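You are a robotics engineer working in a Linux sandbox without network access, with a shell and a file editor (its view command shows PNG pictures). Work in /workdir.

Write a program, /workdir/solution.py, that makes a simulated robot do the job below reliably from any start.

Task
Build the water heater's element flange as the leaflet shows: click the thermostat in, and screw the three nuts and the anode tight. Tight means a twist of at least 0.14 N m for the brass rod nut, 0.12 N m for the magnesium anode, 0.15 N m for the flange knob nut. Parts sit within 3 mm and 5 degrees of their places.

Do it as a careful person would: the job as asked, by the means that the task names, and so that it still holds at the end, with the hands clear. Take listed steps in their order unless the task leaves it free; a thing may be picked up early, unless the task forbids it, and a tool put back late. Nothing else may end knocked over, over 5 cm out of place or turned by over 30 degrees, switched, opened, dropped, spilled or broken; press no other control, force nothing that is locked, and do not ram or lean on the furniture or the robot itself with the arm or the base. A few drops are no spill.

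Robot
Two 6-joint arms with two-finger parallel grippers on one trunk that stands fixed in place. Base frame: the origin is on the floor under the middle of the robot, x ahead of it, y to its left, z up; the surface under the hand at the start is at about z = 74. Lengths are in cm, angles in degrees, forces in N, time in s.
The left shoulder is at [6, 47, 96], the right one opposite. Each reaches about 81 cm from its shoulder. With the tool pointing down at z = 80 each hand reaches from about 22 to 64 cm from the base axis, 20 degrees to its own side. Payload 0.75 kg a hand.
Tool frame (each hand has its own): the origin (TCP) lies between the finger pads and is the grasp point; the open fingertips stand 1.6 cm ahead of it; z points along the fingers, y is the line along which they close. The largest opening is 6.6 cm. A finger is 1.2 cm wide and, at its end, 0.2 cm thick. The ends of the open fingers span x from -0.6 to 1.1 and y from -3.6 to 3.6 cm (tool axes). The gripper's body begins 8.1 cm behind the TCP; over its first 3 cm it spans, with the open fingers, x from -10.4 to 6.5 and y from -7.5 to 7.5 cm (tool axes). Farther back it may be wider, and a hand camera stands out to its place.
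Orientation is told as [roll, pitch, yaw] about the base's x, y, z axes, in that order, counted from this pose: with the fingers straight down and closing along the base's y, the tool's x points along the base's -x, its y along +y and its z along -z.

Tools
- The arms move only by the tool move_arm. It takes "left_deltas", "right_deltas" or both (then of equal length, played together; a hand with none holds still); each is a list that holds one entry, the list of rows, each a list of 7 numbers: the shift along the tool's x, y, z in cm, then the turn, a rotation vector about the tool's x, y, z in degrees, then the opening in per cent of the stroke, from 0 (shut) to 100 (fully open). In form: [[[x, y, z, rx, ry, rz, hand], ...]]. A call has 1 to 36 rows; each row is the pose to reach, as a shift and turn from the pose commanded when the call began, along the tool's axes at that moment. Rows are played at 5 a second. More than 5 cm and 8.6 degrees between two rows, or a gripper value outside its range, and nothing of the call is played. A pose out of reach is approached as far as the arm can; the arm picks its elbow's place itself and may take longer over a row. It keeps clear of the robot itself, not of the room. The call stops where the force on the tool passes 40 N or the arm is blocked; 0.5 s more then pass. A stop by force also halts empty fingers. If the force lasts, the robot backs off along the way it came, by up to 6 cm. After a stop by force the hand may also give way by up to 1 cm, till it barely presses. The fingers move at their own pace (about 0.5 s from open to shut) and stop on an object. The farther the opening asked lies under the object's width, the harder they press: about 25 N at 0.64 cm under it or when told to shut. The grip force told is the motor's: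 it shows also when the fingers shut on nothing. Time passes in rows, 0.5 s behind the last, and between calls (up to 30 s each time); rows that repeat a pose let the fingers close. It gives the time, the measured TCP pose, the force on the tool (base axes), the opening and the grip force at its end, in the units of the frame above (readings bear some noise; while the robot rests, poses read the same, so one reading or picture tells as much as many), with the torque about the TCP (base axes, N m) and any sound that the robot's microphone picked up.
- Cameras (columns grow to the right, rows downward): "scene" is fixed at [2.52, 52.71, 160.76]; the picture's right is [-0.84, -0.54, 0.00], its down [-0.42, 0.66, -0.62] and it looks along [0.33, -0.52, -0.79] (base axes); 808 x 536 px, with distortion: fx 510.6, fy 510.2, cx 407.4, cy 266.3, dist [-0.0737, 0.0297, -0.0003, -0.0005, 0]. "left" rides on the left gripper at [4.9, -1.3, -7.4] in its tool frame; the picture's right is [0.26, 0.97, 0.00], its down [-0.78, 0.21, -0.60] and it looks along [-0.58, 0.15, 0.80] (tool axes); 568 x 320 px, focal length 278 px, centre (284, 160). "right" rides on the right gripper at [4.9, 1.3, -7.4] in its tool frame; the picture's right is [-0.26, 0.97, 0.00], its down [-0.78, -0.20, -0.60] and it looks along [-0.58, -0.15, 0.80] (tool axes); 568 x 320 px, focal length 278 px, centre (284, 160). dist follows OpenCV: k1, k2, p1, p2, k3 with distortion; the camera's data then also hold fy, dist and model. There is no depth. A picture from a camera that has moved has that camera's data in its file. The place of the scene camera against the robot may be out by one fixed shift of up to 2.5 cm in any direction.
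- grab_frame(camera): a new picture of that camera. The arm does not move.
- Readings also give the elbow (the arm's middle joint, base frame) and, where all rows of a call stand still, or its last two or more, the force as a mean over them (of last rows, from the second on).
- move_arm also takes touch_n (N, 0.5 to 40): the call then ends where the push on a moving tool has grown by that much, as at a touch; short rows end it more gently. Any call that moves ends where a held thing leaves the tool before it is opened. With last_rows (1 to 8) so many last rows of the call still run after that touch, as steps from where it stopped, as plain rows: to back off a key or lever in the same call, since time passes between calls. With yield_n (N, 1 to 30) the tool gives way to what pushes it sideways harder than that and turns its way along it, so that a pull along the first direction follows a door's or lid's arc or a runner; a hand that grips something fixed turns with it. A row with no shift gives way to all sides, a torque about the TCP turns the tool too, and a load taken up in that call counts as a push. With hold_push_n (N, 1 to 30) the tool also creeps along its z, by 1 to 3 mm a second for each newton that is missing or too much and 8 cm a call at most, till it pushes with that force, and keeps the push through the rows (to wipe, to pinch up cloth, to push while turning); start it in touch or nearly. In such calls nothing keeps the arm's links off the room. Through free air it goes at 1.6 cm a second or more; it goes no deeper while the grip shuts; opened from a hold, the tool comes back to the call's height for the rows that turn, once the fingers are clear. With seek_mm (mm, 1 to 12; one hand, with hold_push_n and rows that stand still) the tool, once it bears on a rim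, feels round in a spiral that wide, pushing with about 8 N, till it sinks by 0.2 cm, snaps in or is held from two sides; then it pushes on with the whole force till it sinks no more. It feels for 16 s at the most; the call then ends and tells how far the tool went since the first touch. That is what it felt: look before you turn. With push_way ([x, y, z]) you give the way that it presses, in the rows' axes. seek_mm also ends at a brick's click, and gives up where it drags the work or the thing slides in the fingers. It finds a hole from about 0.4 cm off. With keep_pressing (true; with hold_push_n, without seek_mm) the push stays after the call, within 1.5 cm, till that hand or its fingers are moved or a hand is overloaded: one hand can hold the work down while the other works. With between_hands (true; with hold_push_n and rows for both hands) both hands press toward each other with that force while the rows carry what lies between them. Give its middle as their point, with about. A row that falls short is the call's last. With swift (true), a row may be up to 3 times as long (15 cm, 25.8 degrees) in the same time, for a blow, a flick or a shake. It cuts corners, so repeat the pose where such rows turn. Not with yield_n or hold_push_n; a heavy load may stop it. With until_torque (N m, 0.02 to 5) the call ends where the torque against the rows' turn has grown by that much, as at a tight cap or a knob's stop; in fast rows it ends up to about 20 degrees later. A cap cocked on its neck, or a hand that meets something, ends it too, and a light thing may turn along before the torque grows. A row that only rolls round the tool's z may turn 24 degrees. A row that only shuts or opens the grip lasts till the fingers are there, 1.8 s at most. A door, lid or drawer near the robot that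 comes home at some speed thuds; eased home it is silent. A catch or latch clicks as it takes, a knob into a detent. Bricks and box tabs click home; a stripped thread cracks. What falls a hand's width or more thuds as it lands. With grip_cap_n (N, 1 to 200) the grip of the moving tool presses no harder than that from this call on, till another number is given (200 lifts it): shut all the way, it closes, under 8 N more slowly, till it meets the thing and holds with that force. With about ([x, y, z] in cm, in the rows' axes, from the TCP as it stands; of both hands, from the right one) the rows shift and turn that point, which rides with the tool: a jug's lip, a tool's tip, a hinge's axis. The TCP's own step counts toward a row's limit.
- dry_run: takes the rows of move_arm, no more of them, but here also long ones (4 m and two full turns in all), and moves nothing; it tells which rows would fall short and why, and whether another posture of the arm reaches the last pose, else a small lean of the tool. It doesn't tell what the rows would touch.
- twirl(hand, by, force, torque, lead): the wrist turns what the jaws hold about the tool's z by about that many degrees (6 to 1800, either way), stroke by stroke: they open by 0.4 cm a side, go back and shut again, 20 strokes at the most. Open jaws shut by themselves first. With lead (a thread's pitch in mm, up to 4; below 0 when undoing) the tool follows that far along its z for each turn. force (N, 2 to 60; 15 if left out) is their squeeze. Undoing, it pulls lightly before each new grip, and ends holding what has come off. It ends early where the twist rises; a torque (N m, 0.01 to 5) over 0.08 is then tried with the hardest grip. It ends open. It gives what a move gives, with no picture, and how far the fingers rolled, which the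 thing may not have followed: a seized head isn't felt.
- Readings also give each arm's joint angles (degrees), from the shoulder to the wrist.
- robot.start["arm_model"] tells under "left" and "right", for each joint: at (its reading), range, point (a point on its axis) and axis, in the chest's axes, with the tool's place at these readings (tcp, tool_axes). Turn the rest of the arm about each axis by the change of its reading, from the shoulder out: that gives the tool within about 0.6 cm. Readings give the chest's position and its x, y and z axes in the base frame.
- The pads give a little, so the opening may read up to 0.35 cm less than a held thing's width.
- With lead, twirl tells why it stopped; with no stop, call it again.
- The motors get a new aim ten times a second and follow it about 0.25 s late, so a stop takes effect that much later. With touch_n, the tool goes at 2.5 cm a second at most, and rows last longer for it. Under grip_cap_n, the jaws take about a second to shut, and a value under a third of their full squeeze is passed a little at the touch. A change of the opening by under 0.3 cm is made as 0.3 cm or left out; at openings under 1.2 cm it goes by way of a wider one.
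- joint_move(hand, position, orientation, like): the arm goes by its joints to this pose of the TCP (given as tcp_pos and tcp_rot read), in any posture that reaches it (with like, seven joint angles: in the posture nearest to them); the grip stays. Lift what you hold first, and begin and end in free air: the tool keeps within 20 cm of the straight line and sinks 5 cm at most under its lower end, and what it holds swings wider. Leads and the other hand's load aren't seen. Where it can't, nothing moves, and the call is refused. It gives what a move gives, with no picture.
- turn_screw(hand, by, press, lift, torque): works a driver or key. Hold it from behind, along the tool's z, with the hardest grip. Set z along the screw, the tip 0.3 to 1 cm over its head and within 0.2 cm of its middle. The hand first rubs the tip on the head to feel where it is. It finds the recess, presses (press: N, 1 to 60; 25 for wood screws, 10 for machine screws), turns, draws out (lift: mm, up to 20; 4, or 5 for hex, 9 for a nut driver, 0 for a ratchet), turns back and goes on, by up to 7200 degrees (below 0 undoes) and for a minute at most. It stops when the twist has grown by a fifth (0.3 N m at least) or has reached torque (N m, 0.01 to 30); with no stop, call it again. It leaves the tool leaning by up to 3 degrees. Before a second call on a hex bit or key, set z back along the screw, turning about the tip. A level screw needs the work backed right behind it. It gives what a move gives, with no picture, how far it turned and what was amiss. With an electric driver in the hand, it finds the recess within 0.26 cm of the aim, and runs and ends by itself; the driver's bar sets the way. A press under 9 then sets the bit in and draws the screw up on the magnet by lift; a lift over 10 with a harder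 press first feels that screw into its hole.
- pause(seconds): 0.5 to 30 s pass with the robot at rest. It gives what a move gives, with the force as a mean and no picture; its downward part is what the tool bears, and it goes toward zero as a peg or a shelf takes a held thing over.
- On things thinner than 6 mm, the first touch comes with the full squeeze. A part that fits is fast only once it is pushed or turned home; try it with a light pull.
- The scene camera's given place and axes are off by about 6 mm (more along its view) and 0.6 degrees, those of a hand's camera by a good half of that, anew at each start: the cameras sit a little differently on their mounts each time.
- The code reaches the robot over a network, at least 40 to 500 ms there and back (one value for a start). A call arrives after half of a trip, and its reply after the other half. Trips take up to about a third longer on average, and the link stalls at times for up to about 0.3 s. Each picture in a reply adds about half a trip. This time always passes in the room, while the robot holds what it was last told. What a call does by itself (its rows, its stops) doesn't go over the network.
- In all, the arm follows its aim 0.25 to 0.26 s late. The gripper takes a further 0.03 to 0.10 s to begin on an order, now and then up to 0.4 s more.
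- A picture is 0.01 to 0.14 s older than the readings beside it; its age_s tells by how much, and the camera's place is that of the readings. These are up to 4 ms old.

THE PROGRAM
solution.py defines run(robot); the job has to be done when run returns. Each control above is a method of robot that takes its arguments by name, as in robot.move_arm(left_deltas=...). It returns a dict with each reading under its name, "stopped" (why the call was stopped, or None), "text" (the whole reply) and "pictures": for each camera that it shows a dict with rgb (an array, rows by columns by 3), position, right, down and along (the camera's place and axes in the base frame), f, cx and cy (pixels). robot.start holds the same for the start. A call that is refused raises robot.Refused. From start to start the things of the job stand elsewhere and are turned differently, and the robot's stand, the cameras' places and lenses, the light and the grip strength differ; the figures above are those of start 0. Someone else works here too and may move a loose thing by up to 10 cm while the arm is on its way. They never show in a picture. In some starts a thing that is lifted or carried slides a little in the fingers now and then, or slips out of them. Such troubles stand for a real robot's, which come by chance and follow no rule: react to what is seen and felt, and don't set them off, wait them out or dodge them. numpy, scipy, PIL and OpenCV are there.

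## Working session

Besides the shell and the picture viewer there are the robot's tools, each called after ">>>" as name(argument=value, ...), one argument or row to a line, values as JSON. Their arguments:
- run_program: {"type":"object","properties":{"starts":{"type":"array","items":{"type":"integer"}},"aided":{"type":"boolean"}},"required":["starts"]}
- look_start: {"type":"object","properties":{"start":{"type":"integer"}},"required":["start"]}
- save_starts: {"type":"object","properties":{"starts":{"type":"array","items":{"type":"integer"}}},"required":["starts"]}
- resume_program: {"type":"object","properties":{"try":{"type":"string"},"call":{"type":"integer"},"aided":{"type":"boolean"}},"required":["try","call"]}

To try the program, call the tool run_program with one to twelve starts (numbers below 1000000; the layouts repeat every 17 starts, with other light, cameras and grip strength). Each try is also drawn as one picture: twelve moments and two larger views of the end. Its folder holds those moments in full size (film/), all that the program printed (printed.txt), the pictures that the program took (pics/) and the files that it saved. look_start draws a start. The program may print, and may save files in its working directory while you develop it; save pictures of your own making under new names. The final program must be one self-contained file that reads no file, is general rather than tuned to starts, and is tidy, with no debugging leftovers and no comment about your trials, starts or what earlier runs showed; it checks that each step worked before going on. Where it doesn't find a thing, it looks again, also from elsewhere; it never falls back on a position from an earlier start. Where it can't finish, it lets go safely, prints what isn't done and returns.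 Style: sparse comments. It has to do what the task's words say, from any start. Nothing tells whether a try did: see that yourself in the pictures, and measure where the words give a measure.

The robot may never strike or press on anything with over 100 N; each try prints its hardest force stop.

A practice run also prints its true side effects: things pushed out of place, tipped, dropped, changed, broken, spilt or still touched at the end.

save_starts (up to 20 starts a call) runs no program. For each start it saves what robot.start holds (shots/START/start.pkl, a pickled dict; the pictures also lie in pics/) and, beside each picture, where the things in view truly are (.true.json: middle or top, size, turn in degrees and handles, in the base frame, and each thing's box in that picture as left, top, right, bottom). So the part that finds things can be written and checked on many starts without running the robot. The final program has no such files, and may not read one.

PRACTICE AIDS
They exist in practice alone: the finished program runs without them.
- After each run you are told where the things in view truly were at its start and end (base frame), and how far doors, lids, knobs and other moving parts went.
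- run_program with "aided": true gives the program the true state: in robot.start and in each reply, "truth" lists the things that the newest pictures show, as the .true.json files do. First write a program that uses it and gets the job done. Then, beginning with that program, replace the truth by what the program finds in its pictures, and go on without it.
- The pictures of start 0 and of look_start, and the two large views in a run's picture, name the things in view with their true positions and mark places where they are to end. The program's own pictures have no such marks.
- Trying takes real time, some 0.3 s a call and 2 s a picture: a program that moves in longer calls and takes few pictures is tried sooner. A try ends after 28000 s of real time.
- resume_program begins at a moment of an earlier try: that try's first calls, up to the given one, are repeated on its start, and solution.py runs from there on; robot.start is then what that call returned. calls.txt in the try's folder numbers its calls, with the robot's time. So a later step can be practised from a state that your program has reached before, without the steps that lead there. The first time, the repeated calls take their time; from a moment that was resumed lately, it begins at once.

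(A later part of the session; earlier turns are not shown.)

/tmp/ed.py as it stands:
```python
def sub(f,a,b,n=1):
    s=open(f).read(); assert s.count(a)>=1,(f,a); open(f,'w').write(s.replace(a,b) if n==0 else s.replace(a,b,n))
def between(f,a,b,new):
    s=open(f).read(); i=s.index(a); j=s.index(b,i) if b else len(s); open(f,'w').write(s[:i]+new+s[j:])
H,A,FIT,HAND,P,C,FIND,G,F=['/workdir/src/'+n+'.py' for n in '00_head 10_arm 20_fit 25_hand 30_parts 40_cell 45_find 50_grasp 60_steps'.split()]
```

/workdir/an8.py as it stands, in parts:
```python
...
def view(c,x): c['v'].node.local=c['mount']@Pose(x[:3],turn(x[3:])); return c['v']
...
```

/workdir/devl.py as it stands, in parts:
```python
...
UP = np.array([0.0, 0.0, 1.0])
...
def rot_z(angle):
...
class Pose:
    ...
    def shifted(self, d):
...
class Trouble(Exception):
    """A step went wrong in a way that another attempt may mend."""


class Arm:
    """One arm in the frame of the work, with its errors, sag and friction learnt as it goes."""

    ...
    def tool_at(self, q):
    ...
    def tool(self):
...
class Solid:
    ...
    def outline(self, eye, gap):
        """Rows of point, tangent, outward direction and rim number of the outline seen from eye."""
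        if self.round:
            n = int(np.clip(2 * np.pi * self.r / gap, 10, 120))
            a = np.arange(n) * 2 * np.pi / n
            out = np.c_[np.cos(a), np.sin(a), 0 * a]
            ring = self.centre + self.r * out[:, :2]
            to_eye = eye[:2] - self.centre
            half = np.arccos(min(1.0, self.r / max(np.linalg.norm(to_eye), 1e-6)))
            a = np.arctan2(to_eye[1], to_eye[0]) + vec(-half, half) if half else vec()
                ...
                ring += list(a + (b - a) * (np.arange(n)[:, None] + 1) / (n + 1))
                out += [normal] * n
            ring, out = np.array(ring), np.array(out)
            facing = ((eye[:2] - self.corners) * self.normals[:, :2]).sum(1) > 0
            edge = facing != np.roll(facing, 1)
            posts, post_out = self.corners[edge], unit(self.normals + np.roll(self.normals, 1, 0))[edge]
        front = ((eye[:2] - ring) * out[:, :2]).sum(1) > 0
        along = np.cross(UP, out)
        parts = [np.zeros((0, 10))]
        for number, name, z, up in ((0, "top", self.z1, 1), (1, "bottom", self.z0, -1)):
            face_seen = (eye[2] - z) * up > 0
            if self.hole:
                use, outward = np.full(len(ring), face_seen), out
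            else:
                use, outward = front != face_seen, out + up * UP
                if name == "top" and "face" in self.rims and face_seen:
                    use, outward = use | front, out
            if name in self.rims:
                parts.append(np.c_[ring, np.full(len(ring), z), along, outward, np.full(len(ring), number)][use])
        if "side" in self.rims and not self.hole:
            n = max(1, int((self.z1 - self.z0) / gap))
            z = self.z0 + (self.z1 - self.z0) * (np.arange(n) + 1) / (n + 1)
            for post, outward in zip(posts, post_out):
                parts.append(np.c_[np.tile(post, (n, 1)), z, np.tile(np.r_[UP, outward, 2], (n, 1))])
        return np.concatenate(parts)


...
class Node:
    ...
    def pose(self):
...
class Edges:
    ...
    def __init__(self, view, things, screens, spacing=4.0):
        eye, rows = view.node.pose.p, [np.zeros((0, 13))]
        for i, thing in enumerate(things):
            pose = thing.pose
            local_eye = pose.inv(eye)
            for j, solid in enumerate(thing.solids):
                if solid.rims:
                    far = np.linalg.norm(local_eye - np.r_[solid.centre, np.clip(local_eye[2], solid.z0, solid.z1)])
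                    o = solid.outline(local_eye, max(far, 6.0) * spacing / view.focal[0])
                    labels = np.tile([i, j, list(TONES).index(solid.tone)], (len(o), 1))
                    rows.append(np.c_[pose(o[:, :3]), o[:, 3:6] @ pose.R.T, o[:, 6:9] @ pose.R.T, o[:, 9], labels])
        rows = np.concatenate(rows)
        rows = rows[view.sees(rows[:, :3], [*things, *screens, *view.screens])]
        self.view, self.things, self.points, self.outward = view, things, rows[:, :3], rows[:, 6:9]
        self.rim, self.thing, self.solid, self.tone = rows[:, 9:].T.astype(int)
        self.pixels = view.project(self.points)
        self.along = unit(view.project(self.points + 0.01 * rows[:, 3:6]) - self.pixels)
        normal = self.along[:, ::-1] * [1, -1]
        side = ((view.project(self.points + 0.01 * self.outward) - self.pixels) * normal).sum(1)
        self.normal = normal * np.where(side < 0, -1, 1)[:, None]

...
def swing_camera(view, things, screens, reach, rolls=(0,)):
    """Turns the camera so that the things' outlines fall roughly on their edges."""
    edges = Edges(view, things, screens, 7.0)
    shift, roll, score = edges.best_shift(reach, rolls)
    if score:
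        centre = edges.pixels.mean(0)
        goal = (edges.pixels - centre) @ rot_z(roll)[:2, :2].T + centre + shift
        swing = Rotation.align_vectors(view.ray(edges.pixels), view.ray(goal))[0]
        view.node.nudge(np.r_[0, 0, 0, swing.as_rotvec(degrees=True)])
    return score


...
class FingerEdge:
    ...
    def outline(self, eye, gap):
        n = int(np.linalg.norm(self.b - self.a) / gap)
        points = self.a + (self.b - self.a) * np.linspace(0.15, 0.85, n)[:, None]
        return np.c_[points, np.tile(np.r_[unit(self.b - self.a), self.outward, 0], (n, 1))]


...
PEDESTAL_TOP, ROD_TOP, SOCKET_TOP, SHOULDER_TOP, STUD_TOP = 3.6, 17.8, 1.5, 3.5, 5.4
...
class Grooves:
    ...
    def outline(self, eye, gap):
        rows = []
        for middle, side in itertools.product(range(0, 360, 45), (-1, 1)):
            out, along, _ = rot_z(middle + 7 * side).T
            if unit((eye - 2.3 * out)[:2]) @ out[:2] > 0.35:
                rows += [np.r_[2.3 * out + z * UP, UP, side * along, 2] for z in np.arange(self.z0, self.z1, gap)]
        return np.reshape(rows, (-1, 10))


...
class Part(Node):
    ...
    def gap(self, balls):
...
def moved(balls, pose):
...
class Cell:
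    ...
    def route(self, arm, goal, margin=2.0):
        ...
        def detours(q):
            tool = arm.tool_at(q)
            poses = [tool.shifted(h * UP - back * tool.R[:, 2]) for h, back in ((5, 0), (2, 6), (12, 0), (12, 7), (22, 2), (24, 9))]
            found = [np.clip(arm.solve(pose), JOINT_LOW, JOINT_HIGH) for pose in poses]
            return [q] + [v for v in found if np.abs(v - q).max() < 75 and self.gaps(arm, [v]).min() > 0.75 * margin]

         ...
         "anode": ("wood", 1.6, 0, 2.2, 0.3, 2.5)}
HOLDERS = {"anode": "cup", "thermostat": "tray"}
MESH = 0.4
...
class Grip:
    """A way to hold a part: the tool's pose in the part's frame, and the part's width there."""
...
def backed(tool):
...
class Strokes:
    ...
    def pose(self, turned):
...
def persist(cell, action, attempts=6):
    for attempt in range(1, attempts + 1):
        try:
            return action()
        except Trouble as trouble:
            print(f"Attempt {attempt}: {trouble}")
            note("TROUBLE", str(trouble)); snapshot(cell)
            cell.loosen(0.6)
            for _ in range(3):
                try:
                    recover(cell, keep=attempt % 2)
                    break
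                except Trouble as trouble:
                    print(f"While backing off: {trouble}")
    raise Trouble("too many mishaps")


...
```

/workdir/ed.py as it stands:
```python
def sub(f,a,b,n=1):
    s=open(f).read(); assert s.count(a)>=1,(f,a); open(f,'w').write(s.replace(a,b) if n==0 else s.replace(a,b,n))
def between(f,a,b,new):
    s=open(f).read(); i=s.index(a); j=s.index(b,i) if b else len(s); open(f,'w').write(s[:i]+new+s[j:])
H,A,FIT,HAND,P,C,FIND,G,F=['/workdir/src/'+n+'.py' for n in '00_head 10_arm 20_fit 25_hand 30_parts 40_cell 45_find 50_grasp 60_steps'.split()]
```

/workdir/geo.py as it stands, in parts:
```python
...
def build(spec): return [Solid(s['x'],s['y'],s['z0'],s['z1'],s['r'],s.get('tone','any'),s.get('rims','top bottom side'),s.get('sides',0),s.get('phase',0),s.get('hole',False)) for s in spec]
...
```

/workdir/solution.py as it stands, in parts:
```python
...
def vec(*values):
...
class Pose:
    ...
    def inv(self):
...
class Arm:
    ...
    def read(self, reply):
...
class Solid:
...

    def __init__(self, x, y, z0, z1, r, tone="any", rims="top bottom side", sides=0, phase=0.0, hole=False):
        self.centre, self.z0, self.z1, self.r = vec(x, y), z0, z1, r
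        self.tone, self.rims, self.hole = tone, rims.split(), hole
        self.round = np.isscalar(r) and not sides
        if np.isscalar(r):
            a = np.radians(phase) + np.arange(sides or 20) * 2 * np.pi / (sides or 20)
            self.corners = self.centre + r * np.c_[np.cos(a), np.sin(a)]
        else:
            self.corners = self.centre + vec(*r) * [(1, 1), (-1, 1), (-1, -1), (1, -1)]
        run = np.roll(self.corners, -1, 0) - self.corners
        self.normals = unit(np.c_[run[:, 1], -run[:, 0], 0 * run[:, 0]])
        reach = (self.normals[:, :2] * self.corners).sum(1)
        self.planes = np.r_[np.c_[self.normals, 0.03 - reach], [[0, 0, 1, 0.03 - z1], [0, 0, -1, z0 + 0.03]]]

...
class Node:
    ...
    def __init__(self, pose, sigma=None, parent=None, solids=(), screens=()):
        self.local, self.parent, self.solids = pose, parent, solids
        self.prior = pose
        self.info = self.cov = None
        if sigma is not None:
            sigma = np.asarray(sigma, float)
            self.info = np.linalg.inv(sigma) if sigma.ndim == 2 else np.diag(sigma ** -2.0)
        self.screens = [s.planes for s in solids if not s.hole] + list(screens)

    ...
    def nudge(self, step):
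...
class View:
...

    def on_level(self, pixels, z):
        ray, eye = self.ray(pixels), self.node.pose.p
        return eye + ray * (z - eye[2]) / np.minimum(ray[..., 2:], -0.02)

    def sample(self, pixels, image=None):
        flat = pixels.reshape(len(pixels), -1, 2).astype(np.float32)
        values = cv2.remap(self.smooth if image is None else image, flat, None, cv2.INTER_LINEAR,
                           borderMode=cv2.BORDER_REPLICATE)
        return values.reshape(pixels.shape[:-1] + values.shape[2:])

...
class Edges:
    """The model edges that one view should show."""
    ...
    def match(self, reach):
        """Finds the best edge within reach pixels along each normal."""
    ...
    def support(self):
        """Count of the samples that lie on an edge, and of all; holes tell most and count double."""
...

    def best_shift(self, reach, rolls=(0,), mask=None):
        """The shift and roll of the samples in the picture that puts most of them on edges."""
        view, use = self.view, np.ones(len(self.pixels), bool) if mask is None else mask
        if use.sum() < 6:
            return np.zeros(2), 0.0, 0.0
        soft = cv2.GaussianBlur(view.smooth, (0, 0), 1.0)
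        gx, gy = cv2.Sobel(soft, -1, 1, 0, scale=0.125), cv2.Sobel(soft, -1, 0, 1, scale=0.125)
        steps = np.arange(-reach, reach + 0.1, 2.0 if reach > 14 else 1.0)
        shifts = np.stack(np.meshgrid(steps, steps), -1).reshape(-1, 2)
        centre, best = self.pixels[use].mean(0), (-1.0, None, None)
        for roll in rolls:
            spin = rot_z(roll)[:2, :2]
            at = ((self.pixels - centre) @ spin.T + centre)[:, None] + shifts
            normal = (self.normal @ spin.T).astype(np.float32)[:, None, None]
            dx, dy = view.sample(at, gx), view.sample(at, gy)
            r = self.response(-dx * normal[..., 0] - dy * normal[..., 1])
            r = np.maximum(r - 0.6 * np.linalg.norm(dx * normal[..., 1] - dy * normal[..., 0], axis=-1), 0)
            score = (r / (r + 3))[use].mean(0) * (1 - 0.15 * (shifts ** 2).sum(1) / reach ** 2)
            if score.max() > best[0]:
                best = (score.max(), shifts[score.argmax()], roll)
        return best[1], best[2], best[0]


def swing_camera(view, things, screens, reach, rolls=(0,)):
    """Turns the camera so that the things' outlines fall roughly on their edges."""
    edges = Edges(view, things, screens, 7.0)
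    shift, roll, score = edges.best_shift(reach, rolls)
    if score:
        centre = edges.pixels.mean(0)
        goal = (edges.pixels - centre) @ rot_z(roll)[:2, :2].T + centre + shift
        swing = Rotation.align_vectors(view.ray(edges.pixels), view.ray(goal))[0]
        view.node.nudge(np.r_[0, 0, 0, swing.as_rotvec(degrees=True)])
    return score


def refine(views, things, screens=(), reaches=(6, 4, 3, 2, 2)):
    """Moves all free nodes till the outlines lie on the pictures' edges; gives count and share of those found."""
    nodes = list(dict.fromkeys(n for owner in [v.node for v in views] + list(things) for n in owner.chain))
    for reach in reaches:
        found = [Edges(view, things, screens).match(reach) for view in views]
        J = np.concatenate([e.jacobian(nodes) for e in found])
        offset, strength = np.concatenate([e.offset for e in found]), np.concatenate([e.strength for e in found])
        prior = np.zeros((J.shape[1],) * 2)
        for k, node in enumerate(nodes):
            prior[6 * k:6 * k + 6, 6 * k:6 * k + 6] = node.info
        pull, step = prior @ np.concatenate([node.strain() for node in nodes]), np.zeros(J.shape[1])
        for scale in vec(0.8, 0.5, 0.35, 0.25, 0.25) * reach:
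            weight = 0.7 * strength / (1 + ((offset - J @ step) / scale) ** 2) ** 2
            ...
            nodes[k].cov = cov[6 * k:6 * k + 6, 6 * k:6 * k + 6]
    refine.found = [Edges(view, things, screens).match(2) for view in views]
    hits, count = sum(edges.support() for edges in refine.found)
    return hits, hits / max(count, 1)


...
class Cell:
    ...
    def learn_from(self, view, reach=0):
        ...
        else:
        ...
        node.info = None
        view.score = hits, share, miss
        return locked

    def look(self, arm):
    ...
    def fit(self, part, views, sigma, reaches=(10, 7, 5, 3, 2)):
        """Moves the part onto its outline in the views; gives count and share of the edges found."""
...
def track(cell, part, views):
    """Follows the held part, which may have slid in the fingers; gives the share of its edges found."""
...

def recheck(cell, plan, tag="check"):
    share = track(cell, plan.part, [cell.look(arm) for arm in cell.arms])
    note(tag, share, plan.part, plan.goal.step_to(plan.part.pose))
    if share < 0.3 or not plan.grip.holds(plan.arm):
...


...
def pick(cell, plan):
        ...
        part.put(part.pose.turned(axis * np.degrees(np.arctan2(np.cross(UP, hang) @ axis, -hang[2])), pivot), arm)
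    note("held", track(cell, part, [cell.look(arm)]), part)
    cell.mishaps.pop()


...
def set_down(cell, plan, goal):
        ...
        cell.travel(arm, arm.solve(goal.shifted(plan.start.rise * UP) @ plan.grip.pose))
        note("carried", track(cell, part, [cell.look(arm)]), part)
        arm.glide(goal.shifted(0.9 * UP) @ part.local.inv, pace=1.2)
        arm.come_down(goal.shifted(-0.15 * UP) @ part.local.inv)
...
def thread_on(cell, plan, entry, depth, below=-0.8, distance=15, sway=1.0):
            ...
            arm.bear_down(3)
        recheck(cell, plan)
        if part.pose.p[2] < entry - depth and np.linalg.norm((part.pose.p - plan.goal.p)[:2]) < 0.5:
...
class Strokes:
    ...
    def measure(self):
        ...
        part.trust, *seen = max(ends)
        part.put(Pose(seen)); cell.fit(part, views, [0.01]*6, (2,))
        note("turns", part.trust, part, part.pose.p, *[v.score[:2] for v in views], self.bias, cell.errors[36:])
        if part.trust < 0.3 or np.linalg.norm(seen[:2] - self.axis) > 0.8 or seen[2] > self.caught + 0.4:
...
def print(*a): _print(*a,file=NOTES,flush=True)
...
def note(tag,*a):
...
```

```bash
cd /workdir && cp -r src tmp/src_v9 && python - <<'E'
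from ed import *
import re
sub(F,'''    note("held", track(cell, part, [cell.look(arm)]), part)
''','''    track(cell, part, [cell.look(arm)])
    note("held", part)
''')
sub(F,'''        note("carried", track(cell, part, [cell.look(arm)]), part)
''','''        track(cell, part, [cell.look(arm)])
        note("carried", part)
''')
sub(F,'def recheck(cell, plan, tag="check"):','def recheck(cell, plan):')
sub(F,'note(tag, share,','note("check", share,')
s=open(F).read(); s=re.sub(r'recheck\(cell, plan, "\w+"\)','recheck(cell, plan)',s); open(F,'w').write(s)
sub(F,'''cell.fit(part, views, [0.01]*6, (2,))
''','''cell.fit(part, views, [0.01]*6, (2,))  # DEBUG
''')
sub(C,'view.score = hits, share, miss\n','view.score = hits, share, miss  # DEBUG\n')
sub(FIT,'''    refine.found = [Edges(view, things, screens).match(2) for view in views]
    hits, count = sum(edges.support() for edges in refine.found)
''','''    refine.found = [Edges(view, things, screens).match(2) for view in views]  # DEBUG
    hits, count = sum(Edges(view, things, screens).match(2).support() for view in views)
''')
between(FIT,'    def on_level(','    def sample(','')
sub(FIT,', sides=0, phase=0.0, hole=False)',', sides=0, hole=False)')
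sub(FIT,'a = np.radians(phase) + np.arange(sides or 20)','a = np.arange(sides or 20)')
sub(FIT,'''    def best_shift(self, reach, rolls=(0,), mask=None):''','''    def best_shift(self, reach, rolls=(0,)):''')
sub(FIT,'''        view, use = self.view, np.ones(len(self.pixels), bool) if mask is None else mask
        if use.sum() < 6:
''','''        view = self.view
        if len(self.pixels) < 6:
''')
sub(FIT,'self.pixels[use].mean(0)','self.pixels.mean(0)')
sub(FIT,'(r / (r + 3))[use].mean(0)','(r / (r + 3)).mean(0)')
sub(FIT,'''        view.node.nudge(np.r_[0, 0, 0, swing.as_rotvec(degrees=True)])
    return score
''','''        view.node.nudge(np.r_[0, 0, 0, swing.as_rotvec(degrees=True)])
''')
sub(FIT,'''        self.info = self.cov = None
        if sigma is not None:
            sigma = np.asarray(sigma, float)
            self.info = np.linalg.inv(sigma) if sigma.ndim == 2 else np.diag(sigma ** -2.0)
''','''        self.info, self.cov = None if sigma is None else np.diag(vec(*sigma) ** -2.0), None
''')
E
grep -n "on_level\|phase\|mask=\|swing_camera(\|Node(.*sigma\|Solid(.*, 6" src/*.py | cut -c1-170
cat > build.sh <<'E'
#!/bin/bash
# [CK=runs/.../ck_x.pkl] build.sh [extra files]: concatenates src/*.py (and the extras) to solution.py; no extras = final build
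cd /workdir
if [ $# -gt 0 ]; then cat src/*.py "$@" > solution.py
  if [ -n "$CK" ]; then echo "STATE='$(base64 -w0 $CK)'" >> solution.py; else echo "STATE=None" >> solution.py; fi
else cat src/*.py | grep -vE '^\s*(note|raw)\(|# DEBUG' > solution.py; fi
python -m py_compile solution.py && wc -l solution.py
E
./build.sh; python -m pyflakes solution.py 2>&1 | head; python - <<'E'
import ast,collections,builtins
t=ast.parse(open('/workdir/solution.py').read())
used=collections.Counter()
for n in ast.walk(t):
    if isinstance(n,ast.Name) and isinstance(n.ctx,ast.Load): used[n.id]+=1
    if isinstance(n,ast.Attribute) and isinstance(n.ctx,ast.Load): used[n.attr]+=1
defs=set()
for n in ast.walk(t):
    if isinstance(n,(ast.FunctionDef,ast.ClassDef)): defs.add(n.name)
    if isinstance(n,ast.Name) and isinstance(n.ctx,ast.Store): defs.add(n.id)
    if isinstance(n,ast.Attribute) and isinstance(n.ctx,ast.Store): defs.add(n.attr)
    if isinstance(n,ast.arg): defs.add(n.arg)
    if isinstance(n,ast.ExceptHandler) and n.name: defs.add(n.name)
print('unused',[d for d in defs if not used[d] and not d.startswith('_')])
print('undefined',{n.id for n in ast.walk(t) if isinstance(n,ast.Name) and n.id not in defs and not hasattr(builtins,n.id)})
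for f in ast.walk(t):
    if isinstance(f,ast.FunctionDef):
        st={n.id for n in ast.walk(f) if isinstance(n,ast.Name) and isinstance(n.ctx,ast.Store)}|{n.arg for n in ast.walk(f) if isinstance(n,ast.arg)}
        ld={n.id for n in ast.walk(f) if isinstance(n,ast.Name) and isinstance(n.ctx,ast.Load)}
        if st-ld-{'_','self'}: print(f.name,st-ld-{'_','self'})
print(max(map(len,open('/workdir/solution.py'))), sum(len(l)>131 for l in open('/workdir/solution.py')))
E
```

```text
src/20_fit.py:240:def swing_camera(view, things, screens, reach, rolls=(0,)):
src/30_parts.py:38:                 *[Solid(*s, 1, 3.5, 0.8, "any", "side", 6) for s in STUDS],
src/30_parts.py:58:                Solid(*BOSS, 1.2, 2.3, 0.815, "light", "top face", 6), Solid(*BOSS, 1.2, 2.3, 0.41, "dark", "top", hole=True),
src/40_cell.py:180:            swing_camera(view, things, screens, reach, (-4, 0, 4))
2046 solution.py
python3.13: No module named pyflakes
unused ['rim']
undefined {'cv2', 'copy', 'np', 'itertools', 'ConvexHull', 'Rotation', 'functools', 'cdist', 'contextlib'}
outline {'eye'}
140 8
```

```bash
cd /workdir && python - <<'E'
from ed import *
sub(FIT,'"""Rows of point, tangent, outward direction and rim number of the outline seen from eye."""','"""Rows of point, tangent and outward direction of the outline seen from eye."""')
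sub(FIT,'parts = [np.zeros((0, 10))]','parts = [np.zeros((0, 9))]')
sub(FIT,'for number, name, z, up in ((0, "top", self.z1, 1), (1, "bottom", self.z0, -1)):','for name, z, up in (("top", self.z1, 1), ("bottom", self.z0, -1)):')
sub(FIT,'along, outward, np.full(len(ring), number)][use])','along, outward][use])')
sub(FIT,'np.r_[UP, outward, 2]','np.r_[UP, outward]')
sub(FIT,'[np.zeros((0, 13))]','[np.zeros((0, 12))]')
sub(FIT,'o[:, 6:9] @ pose.R.T, o[:, 9], labels])','o[:, 6:] @ pose.R.T, labels])')
sub(FIT,'self.rim, self.thing, self.solid','self.thing, self.solid')
sub(FIT,'def swing_camera(view, things, screens, reach, rolls=(0,)):','def swing_camera(view, things, screens, reach):')
sub(FIT,'edges.best_shift(reach, rolls)','edges.best_shift(reach, (-4, 0, 4))')
sub(C,'swing_camera(view, things, screens, reach, (-4, 0, 4))','swing_camera(view, things, screens, reach)')
sub(HAND,'self.outward, 0], (n, 1))','self.outward], (n, 1))')
sub(P,'UP, side * along, 2]','UP, side * along]')
sub(P,'np.reshape(rows, (-1, 10))','np.reshape(rows, (-1, 9))')
sub(A,'''    """A step went wrong in a way that another attempt may mend."""
''','''    """A step went wrong in a way that another attempt may mend."""


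FAULTS = (Trouble, ValueError, cv2.error)  # the last two come of a picture with nothing to fit in it
''')
sub(F,'''        except Trouble as trouble:
            print(f"Attempt''','''        except FAULTS as trouble:
            print(f"Attempt''')
sub(F,'''                except Trouble as trouble:
                    print(f"While''','''                except FAULTS as trouble:
                    print(f"While''')
E
./build.sh; awk 'length>130{print FILENAME": "FNR": "$0}' src/*.py | grep -v "note(\|DEBUG"; sed -n 1,60p t15.py
```

```text
2049 solution.py
src/25_hand.py: 55:     balls += [(x, y, z, 1.4) for x, z in ((-4.8, -12.3), (-7.4, -11.9), (-9.3, -11), (-9.7, -12.6), (-7.5, -13.4)) for y in (-0.9, 0.9)]
src/40_cell.py: 110:             poses = [tool.shifted(h * UP - back * tool.R[:, 2]) for h, back in ((5, 0), (2, 6), (12, 0), (12, 7), (22, 2), (24, 9))]
src/40_cell.py: 226:         wishes = itertools.product((0, 12, -12, 25, -25, 40, -40, 60, -60), (0, 8, -8, 16, -16, 25, -25, 35, -35), (0, 2.5, 5, 9, 14))
src/45_find.py: 166:             if part.trust < {"anode": 0.62, "flange": 0.55, "thermostat": 0.53}.get(kind, 0.47) or whole < (0.35 if twins else 0.6):
src/45_find.py: 168:             elif twins and np.linalg.norm(twins[0].middle - part.middle) < 1.5 and (whole < 0.6 or twins[0].distance < part.distance - 8):
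src/50_grasp.py: 39:     families = [[Grip(h, tilt, rot_z(h) @ [0, aside, height] + [*axis, 0], w, cost + extra) for h, w, extra in zip(headings, widths, skew)]
src/50_grasp.py: 43:         families = [[grip for grip in family if min(flange.gap(moved(hand, tool)).min() for tool in (grip.pose, backed(grip.pose))) > 0.45]
src/60_steps.py: 571:             *[(f"block {n}", functools.partial(install, cell, "block", goal, ROD_TOP, stack_block)) for n, goal in enumerate(blocks, 1)],
# dry run of the whole job without vision: python t15.py seed [layouts]
from off import *
import sys,traceback
import devl; g=devl.__dict__; VERB='-v' in sys.argv; args=[a for a in sys.argv[1:] if a!='-v']
OUT=[]; T=[0.0]
def send(s,commands,options):
    s.q=s.aim; s.command=commands[-1]; s.sounds.append('snap'); T[0]+=0.2*len(commands)+0.8
    s.opening=s.grip if s.grip>0 else None
    s.reply={**s.reply,'stopped':None}
    if 'until_torque' in options: s.reply['stopped']='torque grew'; raise Trouble('x')
Arm.send=send; Arm.anchor=lambda s:None; Arm.bear_down=lambda s,f:None; Arm.learn_drag=lambda s,m:None
oldread=Arm.read
Grip.holds=lambda s,a:True
Cell.look=lambda s,a:None
Cell.hand_node=lambda s,a:Node(a.tool,screens=hand_screens(a.opening or 2.5))
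g['track']=lambda c,p,v:1.0; g['sight']=lambda c,p,a:None; g['confirm']=lambda c,p,goal:p.part.put(goal); g['survey']=lambda c:None
g['state']=lambda a:''; g['snapshot']=lambda c:None
def note(tag,*a):
    if tag=='plan': OUT.append('%s%s%.2f'%(a[0][0],a[2][0].upper(),a[1]))
    if tag=='strokes': OUT.append('/%s%d,%d'%(a[0][0],a[1],a[2]))
    if tag=='TROUBLE': OUT.append('!!'+a[0])
import builtins; _print=builtins.print; g['print']=lambda *a:None
def inspect(cell,kind,goal):
    part=min(cell.loose(kind),key=lambda p:np.linalg.norm(p.middle-goal.p)+40*cell.mishaps_near(p))
    arm,place=cell.arms[int(part.middle[1]<0)],part.middle
    cell.travel(arm,cell.find_view(arm,part,part.pose,place,bearing(place-arm.stand.p),-8,16+1.6*max(part.radius,part.height/2)),grip=FULL_OPENING); return part
Strokes.measure=lambda s:s.part.put(at_height(s.part.pose,s.home))
oldwatch=watch
def watch(cell,arm,path,part,pose,below,distance):
    oldwatch(cell,arm,path,part,pose,below,distance); w=cell.other(arm)
    if part.kind=='anode' or VERB:
        eye=(w.tool@w.eye).p; d=pose.p-eye; m=part.balls(pose,1.3)[:,:3]; m=m[m[:,2]<pose.p[2]+10]
        OUT.append('[h%d w%d d%d vis%.2f]'%(bearing(arm.tool.R[:,2]),bearing(d),np.linalg.norm(d),cell.in_sight(w,w.aim,m,[part]+kind(cell,'cup'))))
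g.update(note=note,inspect=inspect,watch=watch)
def lying(cell,st):
    for t in lay.layout(st):
        k=KIND.get(t['name'])
        if k and k!='carrier' and t['tilt']>60:
            p=min(cell.loose(k),key=lambda p:np.linalg.norm(p.middle+cell.C-t['centre'])); p.put(resting(p,p.middle,rot_z(t['yaw']+90)@rot_y(90)))
rng=np.random.default_rng(int(args[0]))
for st in map(int,args[1:]) if args[1:] else range(17):
    cell=cell_of(st); t0=time.time(); OUT.clear(); T[0]=0; lying(cell,st)
    cell.errors[:6]=rng.normal(0,1,6)*cell.arms[0].spread[:6]; cell.errors[18:24]=rng.normal(0,1,6)*cell.arms[0].spread[:6]; cell.calibrate(cell.errors)
    cell.leaflet_span=[-20,20]; cell.furnish()
    for h,k in (('cup','anode'),('tray','thermostat')): c=kind(cell,h)[0]; c.put(c.pose,kind(cell,k)[0])
    try:
        for name,step in leaflet(cell): step()
    except Exception as e: OUT.append('FAIL %s %s'%(name,traceback.format_exc()[-300:] if not isinstance(e,Trouble) else e))
    _print(st,' '.join(OUT),'%.0fs cpu %.0fs'%(T[0],time.time()-t0),flush=True)
```

```bash
cd /workdir && python - <<'E'
from ed import *
sub(HAND,'''    balls += [(x, y, z, 1.4) for x, z in ((-4.8, -12.3), (-7.4, -11.9), (-9.3, -11), (-9.7, -12.6), (-7.5, -13.4)) for y in (-0.9, 0.9)]
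''','''    balls += [(x, y, z, 1.4) for x, z in ((-4.8, -12.3), (-7.4, -11.9), (-9.3, -11), (-9.7, -12.6), (-7.5, -13.4))
              for y in (-0.9, 0.9)]
''')
sub(C,'''            tool = arm.tool_at(q)
            poses = [tool.shifted(h * UP - back * tool.R[:, 2]) for h, back in ((5, 0), (2, 6), (12, 0), (12, 7), (22, 2), (24, 9))]
''','''            tool, retreats = arm.tool_at(q), ((5, 0), (2, 6), (12, 0), (12, 7), (22, 2), (24, 9))
            poses = [tool.shifted(rise * UP - back * tool.R[:, 2]) for rise, back in retreats]
''')
sub(C,'''        wishes = itertools.product((0, 12, -12, 25, -25, 40, -40, 60, -60), (0, 8, -8, 16, -16, 25, -25, 35, -35), (0, 2.5, 5, 9, 14))
''','''        wishes = itertools.product((0, 12, -12, 25, -25, 40, -40, 60, -60), (0, 8, -8, 16, -16, 25, -25, 35, -35),
                                   (0, 2.5, 5, 9, 14))
''')
sub(FIND,'''            if part.trust < {"anode": 0.62, "flange": 0.55, "thermostat": 0.53}.get(kind, 0.47) or whole < (0.35 if twins else 0.6):
                cell.parts = before
            elif twins and np.linalg.norm(twins[0].middle - part.middle) < 1.5 and (whole < 0.6 or twins[0].distance < part.distance - 8):
''','''            known = twins and np.linalg.norm(twins[0].middle - part.middle) < 1.5
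            if part.trust < LEAST_TRUST.get(kind, 0.47) or whole < (0.35 if twins else 0.6):
                cell.parts = before
            elif known and (whole < 0.6 or twins[0].distance < part.distance - 8):
''')
sub(FIND,'HOLDERS = {','LEAST_TRUST = {"anode": 0.62, "flange": 0.55, "thermostat": 0.53}  # the share of its edges that must show\nHOLDERS = {')
sub(G,'''    families = [[Grip(h, tilt, rot_z(h) @ [0, aside, height] + [*axis, 0], w, cost + extra) for h, w, extra in zip(headings, widths, skew)]
                for height''','''    families = [[Grip(h, tilt, rot_z(h) @ [0, aside, height] + [*axis, 0], w, cost + extra)
                 for h, w, extra in zip(headings, widths, skew)] for height''')
sub(G,'''        families = [[grip for grip in family if min(flange.gap(moved(hand, tool)).min() for tool in (grip.pose, backed(grip.pose))) > 0.45]
''','''        families = [[grip for grip in family
                     if min(flange.gap(moved(hand, tool)).min() for tool in (grip.pose, backed(grip.pose))) > 0.45]
''')
sub(F,'''            *[(f"block {n}", functools.partial(install, cell, "block", goal, ROD_TOP, stack_block)) for n, goal in enumerate(blocks, 1)],
''','''            *[(f"block {n}", functools.partial(install, cell, "block", goal, ROD_TOP, stack_block))
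              for n, goal in enumerate(blocks, 1)],
''')
E
./build.sh x_tools.py x_full.py && cp solution.py devl.py; (timeout 500 python t15.py 1 6 > tmp/o0.txt 2>&1 & timeout 500 python t30.py 1 > tmp/o1.txt 2>&1; wait); cat tmp/o0.txt; head -2 tmp/o1.txt; ./build.sh; grep -nE "note\(|raw\(|snapshot|DEBUG|state\(|open\(|truth" solution.py
```

```text
2209 solution.py
6 tL0.86 tL0.87 bL0.89 bL0.85 bL0.89 bL0.88 bL0.75 nL0.89 /r90,70 fR0.51 gR0.85 kL0.89 /l-70,70 kR0.79 /r130,70 aR0.89 [h89 w7 d23 vis1.00] /l0,100 [h-49 w32 d23 vis0.97] 784s cpu 25s
103 {2: [-17, 32], 0.5: [-20, 32]} true -14.7 27.3 [42.0, 19.3, 26.5] x 30.2 -96.0
107 {2: [-32, 32], 0.5: [-31, 32]} true -29.0 13.0 [42.0, 19.3, 26.5] x 30.8 -94.0
2055 solution.py
1546:        withdraw(giver, giver.plan.grip.opening)
1568:def withdraw(arm, opening):
1576:    persist(cell, lambda: withdraw(plan.arm, plan.grip.opening), 2)
1969:            withdraw(arm, max(arm.grip, arm.opening + 1))
```

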